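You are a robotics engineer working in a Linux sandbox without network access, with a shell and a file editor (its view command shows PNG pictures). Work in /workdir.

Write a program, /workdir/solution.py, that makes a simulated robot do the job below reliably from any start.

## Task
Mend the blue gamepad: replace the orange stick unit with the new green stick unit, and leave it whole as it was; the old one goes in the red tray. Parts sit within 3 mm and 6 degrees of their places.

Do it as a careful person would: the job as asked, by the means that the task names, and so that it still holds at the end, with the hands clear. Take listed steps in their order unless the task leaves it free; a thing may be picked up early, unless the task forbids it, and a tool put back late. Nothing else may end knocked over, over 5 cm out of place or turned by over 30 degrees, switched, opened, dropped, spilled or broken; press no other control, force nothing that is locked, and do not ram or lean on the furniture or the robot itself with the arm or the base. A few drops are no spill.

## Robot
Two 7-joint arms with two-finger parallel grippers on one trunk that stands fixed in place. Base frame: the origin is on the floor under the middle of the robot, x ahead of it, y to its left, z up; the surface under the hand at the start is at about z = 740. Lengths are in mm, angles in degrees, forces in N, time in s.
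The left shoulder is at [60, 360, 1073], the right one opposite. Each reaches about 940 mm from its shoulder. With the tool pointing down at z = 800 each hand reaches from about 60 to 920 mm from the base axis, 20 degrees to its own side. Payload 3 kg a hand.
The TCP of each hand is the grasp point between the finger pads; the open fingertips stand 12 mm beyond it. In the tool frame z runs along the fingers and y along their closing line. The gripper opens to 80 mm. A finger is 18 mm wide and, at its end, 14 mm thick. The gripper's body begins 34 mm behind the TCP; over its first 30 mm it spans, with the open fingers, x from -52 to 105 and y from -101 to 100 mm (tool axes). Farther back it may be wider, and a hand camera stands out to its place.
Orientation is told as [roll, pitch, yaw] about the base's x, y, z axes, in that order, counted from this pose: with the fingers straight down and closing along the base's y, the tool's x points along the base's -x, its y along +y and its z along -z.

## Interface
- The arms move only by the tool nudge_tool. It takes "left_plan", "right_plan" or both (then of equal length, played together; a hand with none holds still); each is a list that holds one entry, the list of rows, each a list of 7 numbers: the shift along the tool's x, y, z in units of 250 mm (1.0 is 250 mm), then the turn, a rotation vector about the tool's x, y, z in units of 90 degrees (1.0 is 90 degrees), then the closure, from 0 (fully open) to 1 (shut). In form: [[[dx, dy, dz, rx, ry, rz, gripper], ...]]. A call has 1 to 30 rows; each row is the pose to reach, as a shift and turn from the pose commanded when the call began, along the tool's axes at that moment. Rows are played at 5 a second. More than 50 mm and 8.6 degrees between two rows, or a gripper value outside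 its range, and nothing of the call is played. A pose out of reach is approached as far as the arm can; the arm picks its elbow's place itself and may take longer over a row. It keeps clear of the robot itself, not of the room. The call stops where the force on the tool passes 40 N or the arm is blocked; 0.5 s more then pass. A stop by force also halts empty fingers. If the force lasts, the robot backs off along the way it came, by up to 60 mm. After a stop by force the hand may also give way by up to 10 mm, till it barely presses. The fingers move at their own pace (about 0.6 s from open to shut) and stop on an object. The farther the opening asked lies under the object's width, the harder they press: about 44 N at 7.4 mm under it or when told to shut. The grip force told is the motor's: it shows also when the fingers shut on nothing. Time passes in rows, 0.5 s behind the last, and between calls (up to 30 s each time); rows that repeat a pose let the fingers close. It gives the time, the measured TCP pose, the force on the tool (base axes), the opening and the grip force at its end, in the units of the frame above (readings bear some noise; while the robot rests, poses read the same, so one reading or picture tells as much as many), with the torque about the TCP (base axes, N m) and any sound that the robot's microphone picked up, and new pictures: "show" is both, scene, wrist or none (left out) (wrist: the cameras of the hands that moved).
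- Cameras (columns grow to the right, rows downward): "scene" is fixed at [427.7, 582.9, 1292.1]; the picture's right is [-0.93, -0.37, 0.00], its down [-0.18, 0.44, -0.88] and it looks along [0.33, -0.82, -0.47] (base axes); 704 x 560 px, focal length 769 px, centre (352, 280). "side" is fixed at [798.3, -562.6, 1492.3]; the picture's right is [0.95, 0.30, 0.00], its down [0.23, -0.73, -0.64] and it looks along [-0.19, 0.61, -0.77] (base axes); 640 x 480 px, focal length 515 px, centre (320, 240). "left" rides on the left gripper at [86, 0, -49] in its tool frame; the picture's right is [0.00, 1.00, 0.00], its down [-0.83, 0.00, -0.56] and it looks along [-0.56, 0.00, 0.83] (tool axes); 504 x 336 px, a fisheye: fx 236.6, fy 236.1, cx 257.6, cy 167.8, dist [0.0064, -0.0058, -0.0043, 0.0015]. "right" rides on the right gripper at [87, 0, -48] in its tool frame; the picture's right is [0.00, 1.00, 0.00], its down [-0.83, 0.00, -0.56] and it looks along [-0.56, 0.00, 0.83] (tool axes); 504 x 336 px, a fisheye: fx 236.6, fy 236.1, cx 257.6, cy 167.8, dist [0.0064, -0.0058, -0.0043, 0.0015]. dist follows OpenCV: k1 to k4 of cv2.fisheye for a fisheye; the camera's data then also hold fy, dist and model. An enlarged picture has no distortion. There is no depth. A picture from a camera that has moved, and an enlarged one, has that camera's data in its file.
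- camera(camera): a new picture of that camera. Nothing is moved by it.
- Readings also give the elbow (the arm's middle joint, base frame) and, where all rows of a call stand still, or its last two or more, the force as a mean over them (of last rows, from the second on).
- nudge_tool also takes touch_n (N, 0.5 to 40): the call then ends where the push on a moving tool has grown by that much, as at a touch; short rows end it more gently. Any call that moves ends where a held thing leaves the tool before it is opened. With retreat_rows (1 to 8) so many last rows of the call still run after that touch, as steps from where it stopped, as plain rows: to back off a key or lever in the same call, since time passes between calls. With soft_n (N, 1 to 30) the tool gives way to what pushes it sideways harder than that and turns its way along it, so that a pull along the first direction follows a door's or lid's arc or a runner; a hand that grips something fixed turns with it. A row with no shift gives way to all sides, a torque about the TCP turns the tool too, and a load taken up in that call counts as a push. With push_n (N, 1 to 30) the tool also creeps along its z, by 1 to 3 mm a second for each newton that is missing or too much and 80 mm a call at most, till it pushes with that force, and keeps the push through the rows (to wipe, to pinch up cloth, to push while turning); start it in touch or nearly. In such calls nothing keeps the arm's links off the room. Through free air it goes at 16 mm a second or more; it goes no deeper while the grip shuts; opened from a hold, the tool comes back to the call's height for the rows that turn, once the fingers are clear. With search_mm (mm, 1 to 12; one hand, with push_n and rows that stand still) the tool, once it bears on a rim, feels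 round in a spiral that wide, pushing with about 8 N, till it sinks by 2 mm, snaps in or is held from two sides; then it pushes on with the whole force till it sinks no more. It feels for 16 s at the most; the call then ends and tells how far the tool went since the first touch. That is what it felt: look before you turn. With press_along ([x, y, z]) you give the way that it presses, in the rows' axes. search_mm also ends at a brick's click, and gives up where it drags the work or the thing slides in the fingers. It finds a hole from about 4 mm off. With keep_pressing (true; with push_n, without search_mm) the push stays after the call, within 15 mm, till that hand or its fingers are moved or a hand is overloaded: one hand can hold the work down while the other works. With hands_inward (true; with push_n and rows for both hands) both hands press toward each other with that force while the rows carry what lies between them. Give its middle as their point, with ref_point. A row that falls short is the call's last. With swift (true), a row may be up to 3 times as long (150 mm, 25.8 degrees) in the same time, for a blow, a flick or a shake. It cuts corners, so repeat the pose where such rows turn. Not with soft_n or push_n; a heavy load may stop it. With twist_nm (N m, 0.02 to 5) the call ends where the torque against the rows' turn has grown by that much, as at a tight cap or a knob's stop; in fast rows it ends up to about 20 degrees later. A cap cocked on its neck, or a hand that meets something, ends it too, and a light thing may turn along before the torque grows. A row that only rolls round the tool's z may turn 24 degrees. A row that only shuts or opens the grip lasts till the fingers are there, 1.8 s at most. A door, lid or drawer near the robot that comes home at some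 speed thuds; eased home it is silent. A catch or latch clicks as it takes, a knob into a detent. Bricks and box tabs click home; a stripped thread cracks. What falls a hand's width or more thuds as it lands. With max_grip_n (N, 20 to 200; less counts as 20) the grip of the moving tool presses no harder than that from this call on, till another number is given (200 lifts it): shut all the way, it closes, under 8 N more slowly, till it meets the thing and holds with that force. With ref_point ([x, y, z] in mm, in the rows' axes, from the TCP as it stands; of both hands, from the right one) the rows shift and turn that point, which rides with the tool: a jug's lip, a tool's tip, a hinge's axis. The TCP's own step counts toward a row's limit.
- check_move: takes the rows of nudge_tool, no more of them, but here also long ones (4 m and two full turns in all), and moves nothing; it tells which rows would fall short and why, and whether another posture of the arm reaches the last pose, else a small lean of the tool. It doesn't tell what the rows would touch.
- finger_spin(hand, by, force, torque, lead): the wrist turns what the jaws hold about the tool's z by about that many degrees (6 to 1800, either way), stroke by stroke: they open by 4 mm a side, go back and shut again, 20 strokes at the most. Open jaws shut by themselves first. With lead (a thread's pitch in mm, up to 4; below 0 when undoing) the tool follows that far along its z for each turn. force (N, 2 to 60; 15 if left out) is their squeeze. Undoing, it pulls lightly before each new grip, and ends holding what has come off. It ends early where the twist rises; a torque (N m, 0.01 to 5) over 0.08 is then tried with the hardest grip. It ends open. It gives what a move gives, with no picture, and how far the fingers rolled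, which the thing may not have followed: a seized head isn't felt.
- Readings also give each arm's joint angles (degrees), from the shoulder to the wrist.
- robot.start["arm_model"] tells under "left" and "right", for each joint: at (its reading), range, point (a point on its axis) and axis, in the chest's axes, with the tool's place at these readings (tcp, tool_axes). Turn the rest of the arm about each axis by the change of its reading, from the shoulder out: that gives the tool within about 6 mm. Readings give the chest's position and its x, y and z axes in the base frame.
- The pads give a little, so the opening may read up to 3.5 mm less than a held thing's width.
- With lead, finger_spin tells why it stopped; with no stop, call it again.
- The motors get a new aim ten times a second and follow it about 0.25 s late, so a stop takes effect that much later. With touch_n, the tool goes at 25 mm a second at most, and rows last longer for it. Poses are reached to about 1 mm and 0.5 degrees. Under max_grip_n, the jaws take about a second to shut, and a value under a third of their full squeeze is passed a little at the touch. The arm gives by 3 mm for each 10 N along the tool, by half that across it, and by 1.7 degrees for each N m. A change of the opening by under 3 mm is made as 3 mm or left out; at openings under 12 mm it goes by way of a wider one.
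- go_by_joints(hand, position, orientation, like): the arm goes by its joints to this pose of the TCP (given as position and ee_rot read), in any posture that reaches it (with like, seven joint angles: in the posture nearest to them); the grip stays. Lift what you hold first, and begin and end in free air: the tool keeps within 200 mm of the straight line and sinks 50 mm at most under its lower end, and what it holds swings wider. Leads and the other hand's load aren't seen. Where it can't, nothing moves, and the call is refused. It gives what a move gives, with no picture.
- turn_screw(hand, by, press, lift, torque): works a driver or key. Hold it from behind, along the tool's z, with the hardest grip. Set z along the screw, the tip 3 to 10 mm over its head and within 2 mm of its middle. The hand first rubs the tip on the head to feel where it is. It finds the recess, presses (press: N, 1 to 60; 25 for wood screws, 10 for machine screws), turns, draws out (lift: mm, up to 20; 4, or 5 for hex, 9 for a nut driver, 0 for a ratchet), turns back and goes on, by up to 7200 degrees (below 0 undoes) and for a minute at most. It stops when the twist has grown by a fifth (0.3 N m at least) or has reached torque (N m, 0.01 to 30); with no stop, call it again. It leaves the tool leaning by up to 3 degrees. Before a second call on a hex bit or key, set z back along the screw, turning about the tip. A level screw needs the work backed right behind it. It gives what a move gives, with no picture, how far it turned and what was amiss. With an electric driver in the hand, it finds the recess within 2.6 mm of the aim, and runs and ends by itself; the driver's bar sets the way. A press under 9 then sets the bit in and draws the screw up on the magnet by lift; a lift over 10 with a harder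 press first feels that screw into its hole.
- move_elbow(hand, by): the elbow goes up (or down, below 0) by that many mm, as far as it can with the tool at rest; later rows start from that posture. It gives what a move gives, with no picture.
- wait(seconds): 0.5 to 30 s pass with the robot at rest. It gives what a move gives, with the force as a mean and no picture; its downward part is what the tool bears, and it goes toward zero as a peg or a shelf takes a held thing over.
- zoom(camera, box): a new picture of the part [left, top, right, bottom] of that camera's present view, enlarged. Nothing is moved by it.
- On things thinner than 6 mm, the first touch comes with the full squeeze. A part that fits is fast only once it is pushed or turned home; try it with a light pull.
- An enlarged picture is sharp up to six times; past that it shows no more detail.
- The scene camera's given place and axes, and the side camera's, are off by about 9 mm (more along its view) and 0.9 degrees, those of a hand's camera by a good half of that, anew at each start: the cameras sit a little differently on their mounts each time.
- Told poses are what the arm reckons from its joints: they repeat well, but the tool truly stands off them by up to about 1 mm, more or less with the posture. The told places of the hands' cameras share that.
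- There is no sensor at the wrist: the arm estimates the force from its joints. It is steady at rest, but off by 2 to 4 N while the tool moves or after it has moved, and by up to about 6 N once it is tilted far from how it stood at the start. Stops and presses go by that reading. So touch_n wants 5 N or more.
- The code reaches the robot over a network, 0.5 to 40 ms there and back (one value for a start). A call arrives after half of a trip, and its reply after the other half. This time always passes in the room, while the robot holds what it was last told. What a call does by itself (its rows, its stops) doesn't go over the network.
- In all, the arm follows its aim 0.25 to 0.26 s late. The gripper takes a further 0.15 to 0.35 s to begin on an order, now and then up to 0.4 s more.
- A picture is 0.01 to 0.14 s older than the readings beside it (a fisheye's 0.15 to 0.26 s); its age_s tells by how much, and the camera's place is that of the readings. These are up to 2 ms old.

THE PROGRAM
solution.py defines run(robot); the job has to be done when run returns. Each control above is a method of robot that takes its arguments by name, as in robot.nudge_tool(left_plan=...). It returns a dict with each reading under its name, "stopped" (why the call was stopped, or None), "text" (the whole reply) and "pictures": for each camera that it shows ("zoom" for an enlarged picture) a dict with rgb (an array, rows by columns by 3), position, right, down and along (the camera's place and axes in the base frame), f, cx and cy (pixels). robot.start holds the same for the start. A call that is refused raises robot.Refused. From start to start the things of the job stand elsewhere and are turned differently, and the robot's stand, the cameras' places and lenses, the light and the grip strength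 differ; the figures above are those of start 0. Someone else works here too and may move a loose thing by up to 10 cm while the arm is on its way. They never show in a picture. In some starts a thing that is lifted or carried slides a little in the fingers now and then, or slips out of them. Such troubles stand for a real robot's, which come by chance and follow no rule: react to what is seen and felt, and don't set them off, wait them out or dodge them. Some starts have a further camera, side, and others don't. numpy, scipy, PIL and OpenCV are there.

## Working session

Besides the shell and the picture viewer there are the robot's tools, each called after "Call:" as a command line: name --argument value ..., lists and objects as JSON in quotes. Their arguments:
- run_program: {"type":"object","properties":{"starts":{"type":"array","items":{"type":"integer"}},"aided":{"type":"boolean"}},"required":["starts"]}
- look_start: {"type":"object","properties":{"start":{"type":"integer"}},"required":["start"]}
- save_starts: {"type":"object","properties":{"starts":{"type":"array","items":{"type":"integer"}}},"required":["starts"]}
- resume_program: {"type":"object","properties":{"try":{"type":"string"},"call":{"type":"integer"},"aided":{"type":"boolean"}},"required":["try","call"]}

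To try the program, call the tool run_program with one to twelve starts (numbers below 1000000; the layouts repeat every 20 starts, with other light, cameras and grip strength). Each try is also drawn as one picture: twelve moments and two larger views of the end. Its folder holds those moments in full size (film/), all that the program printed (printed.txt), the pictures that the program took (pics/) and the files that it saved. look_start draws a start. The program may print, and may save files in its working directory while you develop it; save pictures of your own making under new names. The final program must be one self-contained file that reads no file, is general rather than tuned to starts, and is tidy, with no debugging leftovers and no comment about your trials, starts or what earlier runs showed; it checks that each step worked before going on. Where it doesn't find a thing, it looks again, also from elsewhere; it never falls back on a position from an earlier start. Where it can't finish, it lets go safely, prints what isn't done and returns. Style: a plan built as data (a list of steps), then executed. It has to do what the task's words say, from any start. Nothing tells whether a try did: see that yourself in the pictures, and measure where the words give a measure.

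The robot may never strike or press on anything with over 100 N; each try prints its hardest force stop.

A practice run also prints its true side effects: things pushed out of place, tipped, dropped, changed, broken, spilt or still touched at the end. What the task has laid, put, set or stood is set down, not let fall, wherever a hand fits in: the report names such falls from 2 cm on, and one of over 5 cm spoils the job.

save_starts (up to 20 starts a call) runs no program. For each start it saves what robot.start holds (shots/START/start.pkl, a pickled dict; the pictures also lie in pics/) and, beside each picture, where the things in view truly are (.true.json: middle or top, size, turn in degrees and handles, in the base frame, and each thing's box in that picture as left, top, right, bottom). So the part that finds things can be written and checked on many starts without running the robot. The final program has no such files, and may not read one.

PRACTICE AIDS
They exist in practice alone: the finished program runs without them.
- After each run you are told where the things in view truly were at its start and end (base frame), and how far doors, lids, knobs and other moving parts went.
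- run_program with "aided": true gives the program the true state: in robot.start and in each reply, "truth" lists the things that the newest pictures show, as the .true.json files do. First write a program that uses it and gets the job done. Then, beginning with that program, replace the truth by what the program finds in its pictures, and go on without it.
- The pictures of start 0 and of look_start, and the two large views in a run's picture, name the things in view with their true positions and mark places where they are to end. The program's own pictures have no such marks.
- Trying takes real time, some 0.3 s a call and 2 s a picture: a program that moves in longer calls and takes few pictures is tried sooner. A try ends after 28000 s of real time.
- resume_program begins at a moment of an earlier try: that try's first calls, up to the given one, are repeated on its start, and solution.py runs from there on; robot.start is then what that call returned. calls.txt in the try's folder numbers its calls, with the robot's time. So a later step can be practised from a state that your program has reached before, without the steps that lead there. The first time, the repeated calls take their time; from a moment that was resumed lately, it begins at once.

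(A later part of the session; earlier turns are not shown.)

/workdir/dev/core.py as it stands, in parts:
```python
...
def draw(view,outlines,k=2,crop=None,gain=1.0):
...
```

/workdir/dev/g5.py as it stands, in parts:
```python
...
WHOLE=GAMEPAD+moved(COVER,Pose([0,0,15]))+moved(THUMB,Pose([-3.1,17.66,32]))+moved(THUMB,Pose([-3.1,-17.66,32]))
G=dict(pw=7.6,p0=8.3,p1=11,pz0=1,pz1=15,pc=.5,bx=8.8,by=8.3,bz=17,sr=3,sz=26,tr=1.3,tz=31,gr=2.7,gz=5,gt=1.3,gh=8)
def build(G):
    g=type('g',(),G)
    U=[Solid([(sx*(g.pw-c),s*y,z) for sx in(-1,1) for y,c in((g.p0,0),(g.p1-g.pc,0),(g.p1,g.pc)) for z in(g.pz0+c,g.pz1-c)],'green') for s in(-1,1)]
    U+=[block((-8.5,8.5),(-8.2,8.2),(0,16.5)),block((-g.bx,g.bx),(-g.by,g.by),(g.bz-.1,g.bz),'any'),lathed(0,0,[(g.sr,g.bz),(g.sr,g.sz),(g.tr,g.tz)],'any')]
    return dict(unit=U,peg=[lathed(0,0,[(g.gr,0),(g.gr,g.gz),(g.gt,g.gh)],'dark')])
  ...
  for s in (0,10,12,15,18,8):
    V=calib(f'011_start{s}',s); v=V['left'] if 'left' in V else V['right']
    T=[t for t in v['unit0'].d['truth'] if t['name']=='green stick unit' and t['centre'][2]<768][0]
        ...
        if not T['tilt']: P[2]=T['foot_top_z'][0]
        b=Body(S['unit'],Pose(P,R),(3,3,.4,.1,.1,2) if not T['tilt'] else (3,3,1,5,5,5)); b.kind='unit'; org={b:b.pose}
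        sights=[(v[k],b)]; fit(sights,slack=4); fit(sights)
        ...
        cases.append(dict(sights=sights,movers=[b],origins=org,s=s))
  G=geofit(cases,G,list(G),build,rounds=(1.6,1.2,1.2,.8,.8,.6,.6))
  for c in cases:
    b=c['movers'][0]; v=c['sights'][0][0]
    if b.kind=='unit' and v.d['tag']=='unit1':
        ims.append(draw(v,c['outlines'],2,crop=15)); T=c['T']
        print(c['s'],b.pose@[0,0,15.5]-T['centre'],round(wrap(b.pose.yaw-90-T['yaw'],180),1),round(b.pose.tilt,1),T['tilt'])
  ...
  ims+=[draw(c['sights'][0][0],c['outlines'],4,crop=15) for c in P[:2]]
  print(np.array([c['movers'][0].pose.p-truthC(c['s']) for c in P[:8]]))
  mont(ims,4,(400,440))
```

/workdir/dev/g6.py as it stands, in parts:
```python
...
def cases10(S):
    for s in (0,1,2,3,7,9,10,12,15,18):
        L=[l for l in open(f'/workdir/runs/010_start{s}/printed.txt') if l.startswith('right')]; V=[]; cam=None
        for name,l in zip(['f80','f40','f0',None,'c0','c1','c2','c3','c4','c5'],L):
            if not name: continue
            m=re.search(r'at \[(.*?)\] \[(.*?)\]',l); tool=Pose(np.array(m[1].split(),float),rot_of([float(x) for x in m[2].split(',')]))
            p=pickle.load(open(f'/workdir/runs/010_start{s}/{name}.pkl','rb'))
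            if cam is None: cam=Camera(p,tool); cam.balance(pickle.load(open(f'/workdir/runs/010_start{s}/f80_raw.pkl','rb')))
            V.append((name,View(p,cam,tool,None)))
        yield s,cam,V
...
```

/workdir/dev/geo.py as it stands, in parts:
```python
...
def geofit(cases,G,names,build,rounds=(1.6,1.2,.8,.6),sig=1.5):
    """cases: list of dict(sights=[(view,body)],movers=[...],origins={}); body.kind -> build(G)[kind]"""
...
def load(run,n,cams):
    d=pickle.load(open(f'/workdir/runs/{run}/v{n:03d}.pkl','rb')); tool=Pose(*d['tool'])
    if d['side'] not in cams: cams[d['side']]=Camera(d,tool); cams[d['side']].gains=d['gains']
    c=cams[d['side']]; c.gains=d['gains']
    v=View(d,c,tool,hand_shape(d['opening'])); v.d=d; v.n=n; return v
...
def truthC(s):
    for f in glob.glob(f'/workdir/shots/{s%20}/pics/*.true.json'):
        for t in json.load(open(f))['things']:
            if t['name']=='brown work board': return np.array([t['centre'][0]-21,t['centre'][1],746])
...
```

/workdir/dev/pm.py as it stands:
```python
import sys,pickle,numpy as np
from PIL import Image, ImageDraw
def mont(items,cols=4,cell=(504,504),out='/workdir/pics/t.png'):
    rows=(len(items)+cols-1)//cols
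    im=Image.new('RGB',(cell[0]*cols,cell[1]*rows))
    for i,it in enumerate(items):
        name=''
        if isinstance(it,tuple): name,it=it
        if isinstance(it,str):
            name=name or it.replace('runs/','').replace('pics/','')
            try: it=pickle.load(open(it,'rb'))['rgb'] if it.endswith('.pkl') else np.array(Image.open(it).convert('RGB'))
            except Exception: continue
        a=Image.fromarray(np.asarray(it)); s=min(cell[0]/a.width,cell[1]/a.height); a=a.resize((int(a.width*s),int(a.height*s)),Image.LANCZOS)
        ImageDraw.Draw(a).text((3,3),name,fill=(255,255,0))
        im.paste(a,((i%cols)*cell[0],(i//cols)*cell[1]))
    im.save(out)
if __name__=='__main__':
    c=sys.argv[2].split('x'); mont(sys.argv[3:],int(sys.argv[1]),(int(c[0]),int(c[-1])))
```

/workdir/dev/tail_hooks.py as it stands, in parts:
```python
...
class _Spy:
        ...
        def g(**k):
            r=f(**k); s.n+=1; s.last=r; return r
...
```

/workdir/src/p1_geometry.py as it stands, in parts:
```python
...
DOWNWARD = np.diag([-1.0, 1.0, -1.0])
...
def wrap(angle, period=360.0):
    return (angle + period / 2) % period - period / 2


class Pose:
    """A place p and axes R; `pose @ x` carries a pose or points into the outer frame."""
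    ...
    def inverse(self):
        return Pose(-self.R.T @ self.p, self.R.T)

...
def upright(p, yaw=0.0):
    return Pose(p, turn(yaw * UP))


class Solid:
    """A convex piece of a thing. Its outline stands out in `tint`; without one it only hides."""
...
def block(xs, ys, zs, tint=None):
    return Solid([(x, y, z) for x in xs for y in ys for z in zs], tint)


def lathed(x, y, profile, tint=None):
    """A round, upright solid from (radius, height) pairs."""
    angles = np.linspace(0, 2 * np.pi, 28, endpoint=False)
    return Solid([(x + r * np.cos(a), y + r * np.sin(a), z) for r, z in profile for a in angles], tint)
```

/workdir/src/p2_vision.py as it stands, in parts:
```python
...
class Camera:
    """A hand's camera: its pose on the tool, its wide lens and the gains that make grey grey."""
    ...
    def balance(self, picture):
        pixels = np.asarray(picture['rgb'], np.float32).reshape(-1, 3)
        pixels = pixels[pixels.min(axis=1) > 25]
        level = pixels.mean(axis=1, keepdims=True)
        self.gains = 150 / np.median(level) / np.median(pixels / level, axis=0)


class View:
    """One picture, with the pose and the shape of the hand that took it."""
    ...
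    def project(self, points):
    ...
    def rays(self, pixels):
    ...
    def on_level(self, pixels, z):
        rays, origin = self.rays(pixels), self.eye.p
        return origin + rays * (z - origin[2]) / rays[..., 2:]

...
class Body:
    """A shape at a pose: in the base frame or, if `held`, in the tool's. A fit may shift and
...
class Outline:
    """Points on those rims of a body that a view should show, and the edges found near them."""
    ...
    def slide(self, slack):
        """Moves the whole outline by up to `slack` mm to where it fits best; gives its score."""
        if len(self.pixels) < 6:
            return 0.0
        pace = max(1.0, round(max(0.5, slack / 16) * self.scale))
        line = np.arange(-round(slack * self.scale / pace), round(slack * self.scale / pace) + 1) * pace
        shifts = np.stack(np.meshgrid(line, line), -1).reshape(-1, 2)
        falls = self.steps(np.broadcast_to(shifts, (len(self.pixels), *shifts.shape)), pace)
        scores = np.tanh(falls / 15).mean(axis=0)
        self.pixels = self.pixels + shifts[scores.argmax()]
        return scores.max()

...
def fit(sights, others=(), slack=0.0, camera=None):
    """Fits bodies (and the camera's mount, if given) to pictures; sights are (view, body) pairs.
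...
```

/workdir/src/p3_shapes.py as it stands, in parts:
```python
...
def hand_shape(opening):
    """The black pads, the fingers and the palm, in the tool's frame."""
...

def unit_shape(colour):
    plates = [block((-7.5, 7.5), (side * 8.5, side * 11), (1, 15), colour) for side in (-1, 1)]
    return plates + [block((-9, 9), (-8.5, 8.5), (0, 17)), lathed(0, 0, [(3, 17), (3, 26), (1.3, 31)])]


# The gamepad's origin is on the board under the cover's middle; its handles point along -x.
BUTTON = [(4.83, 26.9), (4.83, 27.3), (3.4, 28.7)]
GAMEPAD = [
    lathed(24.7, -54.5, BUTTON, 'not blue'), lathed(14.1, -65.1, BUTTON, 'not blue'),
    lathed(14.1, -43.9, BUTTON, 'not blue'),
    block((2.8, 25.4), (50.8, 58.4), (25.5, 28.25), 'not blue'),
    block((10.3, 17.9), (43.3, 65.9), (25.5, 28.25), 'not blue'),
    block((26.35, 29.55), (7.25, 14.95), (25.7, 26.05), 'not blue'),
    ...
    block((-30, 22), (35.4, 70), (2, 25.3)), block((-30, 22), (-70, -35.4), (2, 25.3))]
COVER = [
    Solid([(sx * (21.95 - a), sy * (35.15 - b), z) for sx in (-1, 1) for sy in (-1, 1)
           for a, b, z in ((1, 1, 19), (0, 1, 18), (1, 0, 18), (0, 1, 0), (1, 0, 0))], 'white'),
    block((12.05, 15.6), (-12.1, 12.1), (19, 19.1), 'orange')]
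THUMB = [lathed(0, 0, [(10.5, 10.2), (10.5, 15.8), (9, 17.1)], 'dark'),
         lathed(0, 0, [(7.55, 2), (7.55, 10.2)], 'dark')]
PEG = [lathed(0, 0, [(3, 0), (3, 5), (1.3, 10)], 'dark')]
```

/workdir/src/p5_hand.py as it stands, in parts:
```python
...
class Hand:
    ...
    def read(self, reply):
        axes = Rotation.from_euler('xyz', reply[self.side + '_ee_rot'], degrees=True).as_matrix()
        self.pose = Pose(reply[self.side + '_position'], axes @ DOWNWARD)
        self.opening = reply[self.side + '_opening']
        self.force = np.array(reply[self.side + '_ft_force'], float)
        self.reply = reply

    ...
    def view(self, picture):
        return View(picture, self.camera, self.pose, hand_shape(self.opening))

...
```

View /workdir/pics/t.png

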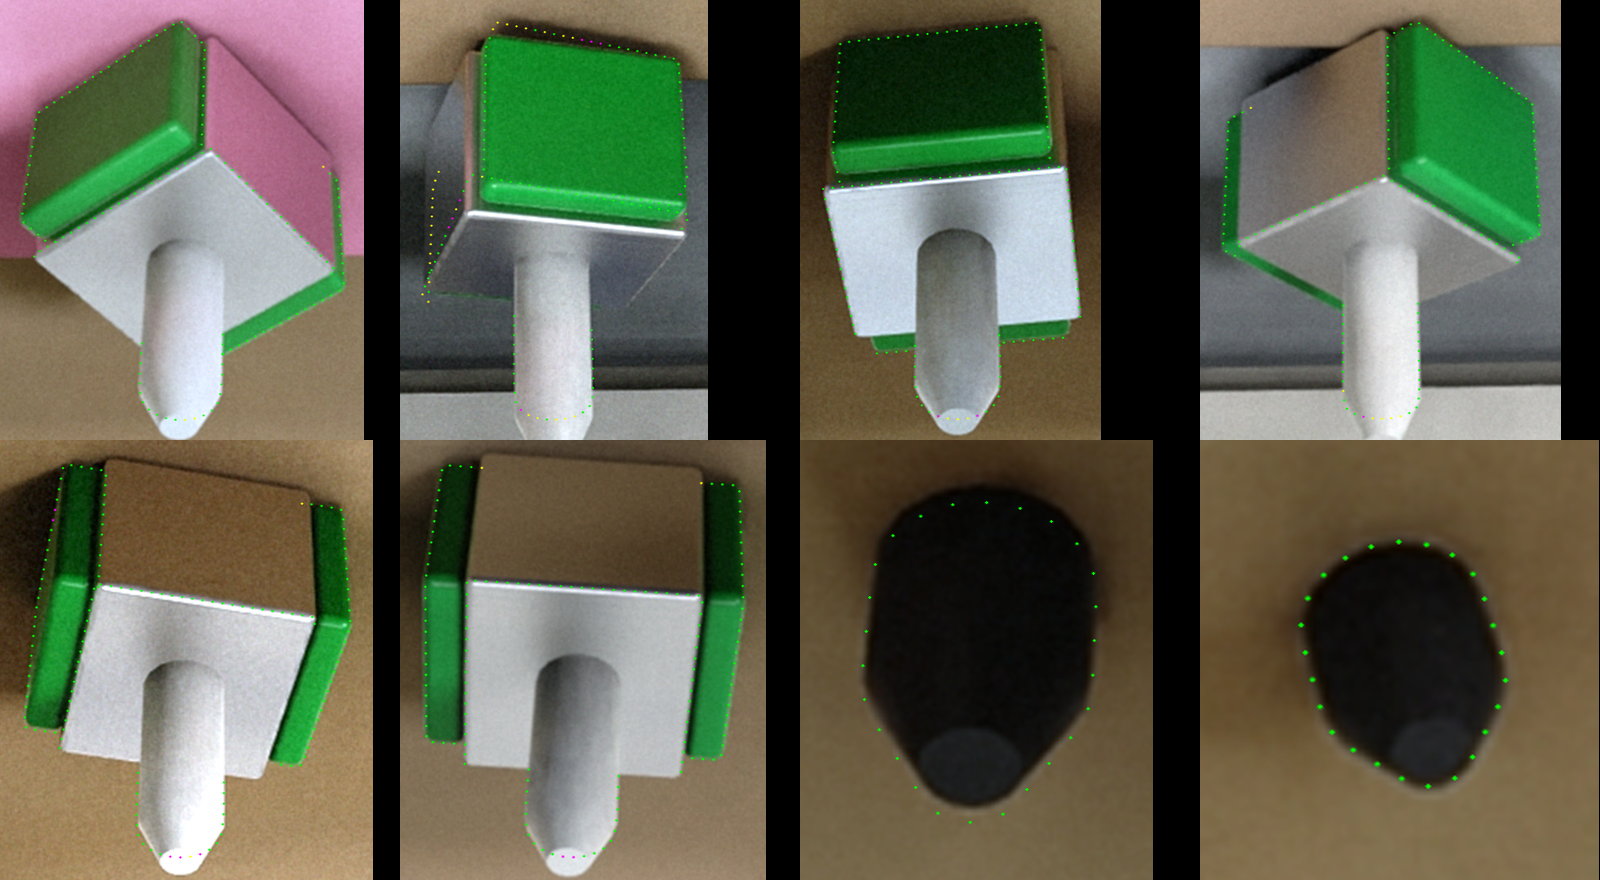

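```bash
cd /workdir; python3 - <<'EOF'
s=open('dev/g5.py').read()
s=s.replace("G=dict(pw=7.6,p0=8.3,p1=11,pz0=1,pz1=15,pc=.5,bx=8.8,by=8.3,bz=17,sr=3,sz=26,tr=1.3,tz=31","G=dict(pw=7.7,p0=7.9,p1=10.9,pz0=.3,pz1=13.3,pc=.3,bx=8.9,by=8,bz=14.3,sr=3.04,sz=26,tr=1.5,tz=30.5")
s=s.replace("block((-8.5,8.5),(-8.2,8.2),(0,16.5))","block((-8.7,8.7),(-7.8,7.8),(0,g.bz-.3))")
s=s.replace("geofit(cases,G,list(G),build,rounds=(1.6,1.2,1.2,.8,.8,.6,.6))","geofit(cases,G,[n for n in G if n!='p1'],build,rounds=(1.2,.8,.8,.6,.6))")
s=s.replace("else (3,3,1,5,5,5))","else (3,3,1,15,15,5))").replace("(3,3,.4,.1,.1,2)","(3,3,3,.1,.1,2)")
s=s.replace("""    if b.kind=='unit' and v.d['tag']=='unit1':
        ims.append(draw(v,c['outlines'],2,crop=15)); T=c['T']""","""    if b.kind=='unit':
        T=c['T']
        if v.d['tag']=='unit1': ims.append(draw(v,c['outlines'],2,crop=15))""")
s=s.replace("  print(np.array([c['movers']","  #print(np.array([c['movers']")
open('dev/g5.py','w').write(s)
EOF
python3 dev/g5.py | sed 's/array//g'
```

```text
reach 1.2 mad 0.087 inl 0.841 step 1.27
reach 0.8 mad 0.058 inl 0.958 step 0.41
reach 0.8 mad 0.058 inl 0.957 step 0.11
reach 0.6 mad 0.056 inl 0.946 step 0.07
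reach 0.6 mad 0.055 inl 0.945 step 0.03
pw=7.76 p0=7.61 pz0=0.43? pz1=13.54? pc=0.21 bx=8.92 by=7.97 bz=14.52? sr=3.05 sz=27.68? tr=1.34 tz=31.33? gr=2.67 gz=3.44 gt=1.17 gh=6.91?
0 [-0.46 -0.22  0.33] -0.6 0.0 0
0 [-0.71  0.62  0.92] -0.6 0.0 0
10 [ 0.34 -0.99  1.11] -0.6 21.1 23
10 [-0.42  0.46 -0.22] -0.3 21.6 23
10 [0.17 0.03 1.  ] -0.0 21.4 23
12 [-1.74  1.79 -0.51] -0.6 0.0 0
12 [-1.42  1.24 -0.26] -0.6 0.0 0
12 [-1.56  1.6   0.43] -0.5 0.0 0
15 [-0.58 -0.96  0.66] 1.4 15.6 16
15 [-1.54 -0.26 -0.05] 1.2 15.8 16
15 [-2.06 -0.05  0.17] 1.3 15.5 16
18 [ 0.15 -1.04  1.57] -0.2 0.0 0
18 [-0.68 -0.95 -0.92] -0.1 0.0 0
18 [-1.25 -0.6   0.01] -0.0 0.0 0
8 [-0.69  0.31 -1.09] -0.1 0.0 0
8 [-1.06 -0.04  0.5 ] -0.0 0.0 0
8 [-2.02 -0.54 -0.56] -0.1 0.0 0
```

```bash
cd /workdir; python3 - <<'EOF'
s=open('src/p3_shapes.py').read()
a=s.index("def unit_shape"); b=s.index("# The gamepad's origin")
s=s[:a]+'''def unit_shape(colour):
    """A stick unit: two coloured plates on a metal case, and the stem."""
    plates = [block((-7.7, 7.7), (side * 7.65, side * 10.85), (0.45, 13.5), colour) for side in (-1, 1)]
    return plates + [block((-8.7, 8.7), (-7.8, 7.8), (0, 14.2)), block((-8.9, 8.9), (-8, 8), (14.4, 14.5), 'any'),
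                     lathed(0, 0, [(3.05, 14.5), (3.05, 27.7), (1.35, 31.3)], 'any')]


def moved(solids, pose):
    return [Solid(pose @ solid.points, solid.tint) for solid in solids]


'''+s[b:]
a=s.index("COVER = [")
s=s[:a]+'''COVER = [
    Solid([(sx * (21.95 - a), sy * (35.15 - b), z) for sx in (-1, 1) for sy in (-1, 1)
           for a, b, z in ((1, 1, 19), (0, 1, 18), (1, 0, 18), (0, 1, 0), (1, 0, 0))], 'white'),
    block((12.05, 15.6), (-12.1, 12.1), (19, 19.1), 'orange'),
    *(lathed(-3.1, y, [(7.55, 19), (7.55, 19.1)], 'any') for y in (-17.65, 17.65))]
THUMB = [lathed(0, 0, [(10.5, 10.2), (10.5, 15.8), (9, 17.1)], 'dark'),
         lathed(0, 0, [(5.5, 0), (5.5, 10.2)], 'dark')]
PEG = [lathed(0, 0, [(2.67, 0), (2.67, 3.5), (1.2, 6.9)], 'dark')]
COVER_SEAT = Pose([0, 0, 15])
SOCKETS = [Pose([-3.1, y, 11]) for y in (-17.65, 17.65)]
THUMB_SEAT = Pose([0, 0, 21])
WHOLE_GAMEPAD = GAMEPAD + moved(COVER, COVER_SEAT) + [
    solid for socket in SOCKETS for solid in moved(THUMB[:1], socket @ THUMB_SEAT)]

'''
open('src/p3_shapes.py','w').write(s)
s=open('src/p2_vision.py').read()
s=s.replace("        scores = np.tanh(falls / 15).mean(axis=0)","        scores = (np.tanh(falls / 15) * np.where(self.tints == 'any', 0.3, 1)[:, None]).mean(axis=0)")
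open('src/p2_vision.py','w').write(s)
EOF
cat > src/p4_finding.py <<'EOF'

# ---------------------------------------------------------------- finding things

COLOURS = {
    'board': lambda r, g, b: (r > 1.25 * b) & (g > 1.08 * b) & (r > g) & (r < 1.6 * g) & (r > 12),
    'blue': lambda r, g, b: (b > 1.3 * r + 5) & (b > 1.1 * g),
    'red': lambda r, g, b: (r > 2.2 * g + 10) & (r > 2.2 * b) & (g < 1.5 * b + 25),
    'green': lambda r, g, b: (g > 1.15 * r + 4) & (g > 1.15 * b + 4),
    'orange': lambda r, g, b: (r > 1.7 * g + 10) & (g > 1.4 * b + 5),
    'white': lambda r, g, b: (b > 0.85 * r) & (r > 0.85 * b) & (g > 70),
    'black': lambda r, g, b: np.maximum(r, b) < 0.55 * cv2.medianBlur(
        np.maximum(r, b).clip(0, 255).astype(np.uint8), 41),
}


class Patch:
    """A patch of one colour, as it would lie on a level surface; yaw is that of its short side."""

    def __init__(self, points):
        flat = points[:, :2].astype(np.float32)
        middle, size, angle = cv2.minAreaRect(flat)
        self.pose = upright([*middle, points[0, 2]], wrap(angle + (90 if size[0] > size[1] else 0), 180))
        self.size = np.sort(size)

    def reaches(self, points, margin=0.0):
        return (np.abs((self.pose.inverse() @ points)[..., :2]) < self.size / 2 + margin).all(-1)


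def coloured(view, colour):
    return COLOURS[colour](*np.moveaxis(cv2.GaussianBlur(view.rgb, (0, 0), 0.7), -1, 0))


def patches(view, colour, z, lengths, bridge=1):
    """The patches of a colour whose long side is within `lengths`; `bridge` pixels of gap are closed."""
    mask = cv2.morphologyEx(coloured(view, colour).astype(np.uint8), cv2.MORPH_CLOSE, np.ones((bridge, bridge)))
    found = []
    for contour in cv2.findContours(mask, cv2.RETR_LIST, cv2.CHAIN_APPROX_NONE)[0]:
        pixels = contour[:, 0]
        if len(pixels) > 3 and cv2.contourArea(contour, True) <= 0 and view.rays(pixels)[:, 2].max() < -0.15:
            found.append(Patch(view.on_level(pixels, z)))
    return [patch for patch in found if lengths[0] < patch.size[1] < lengths[1]]


def best_fit(view, solids, guesses, leeway, slack, others=(), held=False):
    """The body that fits a picture best, starting from the likeliest of many guessed poses."""
    bodies = [Body(solids, guess, leeway, held) for guess in guesses]
    if len(bodies) > 4:
        bodies = sorted(bodies, key=lambda body: -Outline(view, body, others).slide(slack))[:4]
    for body in bodies:
        fit([(view, body)], others, slack)
        fit([(view, body)], others)
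    return max(bodies, key=lambda body: body.match)


def bare_spot(view, board, wanted, room, margin):
    """The place on the board nearest to `wanted` that has `room` mm of bare board round it."""
    lines = [np.arange(8 - side / 2, side / 2 - 8, 2.0) for side in board.size]
    points = board.pose @ np.stack(np.meshgrid(*lines, [0.0], indexing='ij'), -1)[:, :, 0]
    pixels = view.project(points)
    bare = map_coordinates(coloured(view, 'board').astype(np.uint8), [pixels[..., 1], pixels[..., 0]], order=0)
    clearance = 2 * cv2.distanceTransform(cv2.medianBlur(bare, 3), cv2.DIST_L2, 5)
    cost = np.linalg.norm(points - wanted, axis=-1) + 20 * np.maximum(room - clearance, 0)
    return points.reshape(-1, 3)[np.where(board.reaches(points, -margin), cost, np.inf).argmin()]

EOF
cat > dev/f1.py <<'EOF'
from geo import *
import time
ims=[]
for run,n,s in [(f'011_start{s}',1,s) for s in (0,10,12,15,18,8)]+[(f'010_start{s}','f80_raw',s) for s in (1,2,3,7,9)]:
    if n==1: v=load(run,1,{}); v.camera.balance(v.d); v=View(v.d,v.camera,v.tool,v.hand)
    else:
        d=pickle.load(open(f'/workdir/runs/{run}/{n}.pkl','rb')); tool=Pose(truthC(s)*[1,1,0]+[-40,-120,980],DOWNWARD); c=Camera(d,tool); c.balance(d); v=View(d,c,tool,hand_shape(80))
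    C=truthC(s); t=time.time()
    f=lambda P:[(*(p.pose.p-C)[:2].round().astype(int).tolist(),int(p.pose.yaw),*p.size.round().astype(int).tolist()) for p in P]
    B=patches(v,'board',746,(400,800),3); board=min(B,key=lambda p:abs(p.size[0]-260)); on=lambda P,m=0:[p for p in P if board.reaches(p.pose.p,m)]
    print(s,'board',f(B),'pad',f(on(patches(v,'blue',765,(120,220),5))),'tray',f(on(patches(v,'red',765,(70,150),3))),'green',f(on(patches(v,'green',753,(3,45),5),30)),'pegs',f(on(patches(v,'black',749,(2,16)),-25)),
      bare_spot(v,board,C+[-72,-130,0],48,40)[:2]-C[:2],bare_spot(v,board,C+[-85,0,0],25,20)[:2]-C[:2])
    im=np.clip(v.rgb,0,255).astype(np.uint8)
    for k,c in dict(board=(255,200,120),blue=(0,0,255),red=(255,0,0),green=(0,255,0),orange=(255,120,0),black=(255,0,255)).items(): im[coloured(v,k)]=c
    ims.append(im)
mont(ims[:9],3,(600,400))
EOF
python3 dev/f1.py
```

```text
0 board [(6, -3, 0, 256, 583)] pad [(-23, -2, 0, 103, 162)] tray [(64, -192, 0, 88, 112)] green [(88, 155, -43, 11, 13), (13, -48, 0, 7, 8)] pegs [(89, 157, 46, 12, 14), (55, -269, 33, 4, 8), (39, 42, 0, 2, 11), (39, -49, 0, 2, 14), (37, 59, 22, 3, 8), (37, -65, -53, 3, 6), (34, -204, 0, 2, 6), (33, -187, 0, 4, 12), (15, -49, 45, 4, 5), (-26, -224, -3, 2, 5), (-27, -164, -2, 3, 4), (-35, -266, 68, 2, 5)] [ -71.6  -135.01] [-84.47   0.91]
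10 board [(17, 3, 0, 260, 589)] pad [(-13, -2, 0, 106, 164)] tray [(74, -194, 0, 90, 106)] green [(148, 191, -29, 15, 25), (23, -45, 0, 7, 7)] pegs [(50, 46, 0, 2, 13), (49, 61, 22, 3, 10), (43, -188, 0, 2, 15), (41, 13, 0, 2, 3), (24, -45, -49, 8, 8), (-18, -225, -2, 3, 4), (-28, 265, -38, 5, 11), (-18, -166, 40, 3, 5)] [ -70.9  -131.43] [-85.07   0.55]
12 board [(23, -4, 0, 264, 597)] pad [(-8, 1, 0, 105, 166)] tray [(81, -193, 0, 90, 117)] green [(88, -38, 0, 9, 16), (25, -50, -2, 6, 8)] pegs [(73, -276, 40, 4, 16), (47, -208, -2, 0, 5), (47, -187, -2, 2, 5), (43, 8, 0, 3, 7), (42, -16, 0, 3, 7), (26, -51, -52, 8, 9), (-13, -224, 26, 3, 5), (-22, -268, 11, 4, 7), (-12, -164, 30, 2, 6)] [ -69.12 -137.13] [-85.47   0.83]
15 board [(27, 5, 0, 274, 580)] pad [(-11, 2, 0, 103, 164)] tray [(75, -190, 0, 86, 106)] green [(158, 86, -68, 2, 10), (153, 105, -76, 7, 19), (22, -42, 0, 6, 8)] pegs [(43, -181, -1, 0, 5), (39, 16, 1, 3, 7), (39, -7, 0, 3, 7), (30, -52, -20, 4, 9), (20, -61, -43, 4, 11), (-23, 269, -24, 4, 9), (-17, -222, -4, 3, 4), (-16, -161, 38, 3, 4)] [ -70.17 -130.2 ] [-85.35  -0.1 ]
18 board [(22, -6, 0, 261, 587)] pad [] tray [(77, -195, 0, 94, 110)] green [(104, -13, 87, 2, 8), (97, -32, 86, 4, 11), (33, -52, 0, 4, 5)] pegs [(61, 37, 0, 0, 3), (61, -49, 1, 0, 4), (58, -66, -28, 2, 11), (50, -218, 2, 2, 9), (35, -52, 84, 7, 9), (-13, -168, 0, 2, 4), (-13, -227, 69, 2, 3), (-21, -272, 44, 5, 12)] [ -68.62 -133.83] [-84.7    0.16]
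8 board [(18, 6, 0, 262, 591)] pad [(-13, 0, 0, 105, 168)] tray [(76, -198, 0, 90, 106)] green [(71, 23, -80, 3, 11), (68, 3, 88, 7, 16), (20, -41, 1, 8, 8)] pegs [(63, 271, -26, 4, 10), (38, 19, 1, 2, 3), (37, -5, 1, 0, 5), (37, -174, -1, 0, 8), (22, -41, -20, 8, 10), (-28, 269, 7, 6, 10), (-17, -229, -4, 5, 5), (-17, -168, 84, 4, 4)] [ -70.92 -129.42] [-84.83   0.59]
1 board [(22, 5, 0, 255, 570)] pad [(-8, -2, 0, 102, 163)] tray [(79, -192, 1, 87, 100)] green [(134, 191, -33, 8, 20), (27, -38, -82, 6, 7)] pegs [(53, 49, 0, 0, 7), (54, -36, 0, 2, 3), (51, -57, -28, 1, 6), (27, -37, 1, 3, 6), (-10, -222, -2, 1, 3), (-11, -164, 86, 4, 4)] [ -64.77 -126.83] [-83.73  -0.97]
2 board [(16, 12, 0, 264, 594)] pad [(-14, 4, 0, 107, 172)] tray [(75, -196, 0, 91, 104)] green [(70, -49, 0, 11, 15), (21, -34, 1, 8, 9)] pegs [(50, -36, 0, 0, 10), (51, 57, -16, 3, 12), (47, -53, -27, 3, 10), (40, 3, 0, 0, 3), (41, -185, 0, 2, 13), (21, -33, -82, 6, 7), (-20, -226, 39, 3, 3), (-19, -165, -49, 5, 6)] [ -72.46 -130.19] [-85.72  -0.11]
3 board [(31, 18, 0, 273, 612)] pad [(0, 6, 0, 110, 175)] tray [(88, -197, 0, 94, 106)] green [(145, 191, -34, 11, 16), (36, -33, -43, 7, 8)] pegs [(66, -35, 0, 2, 12), (62, -52, -28, 3, 12), (55, -183, 0, 0, 4), (54, -218, 0, 2, 5), (37, -31, -82, 6, 8), (-11, 289, -57, 3, 6), (-8, -227, 39, 3, 4), (-8, -165, 85, 5, 6)] [ -65.37 -130.35] [-83.12  -0.02]
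7 board [(13, 13, 0, 256, 581)] pad [(-17, 2, 0, 102, 165)] tray [(72, -190, 0, 88, 102)] green [(112, 203, -60, 12, 16), (18, -34, 1, 6, 7)] pegs [(56, 269, -35, 4, 10), (40, -179, 0, 3, 13), (35, 26, 1, 0, 3), (35, 2, -36, 2, 2), (19, -33, -42, 6, 9), (8, -24, -81, 0, 6), (-33, 265, 6, 4, 7), (-18, -220, 40, 4, 4), (-19, -161, -1, 4, 5)] [ -71.38 -130.44] [-84.71  -0.57]
9 board [(28, 16, 0, 265, 596)] pad [(-4, 5, 0, 106, 169)] tray [(86, -192, 0, 92, 103)] green [(32, -33, 0, 6, 7), (11, 210, -24, 14, 19)] pegs [(72, 280, -16, 4, 9), (50, 28, 0, 2, 3), (50, 3, 0, 2, 5), (33, -22, -81, 0, 7), (32, -31, 7, 8, 9), (-20, 276, 5, 4, 8), (-7, -222, 40, 4, 4), (-8, -163, 88, 5, 6)] [ -62.56 -130.21] [-84.91  -0.27]
```

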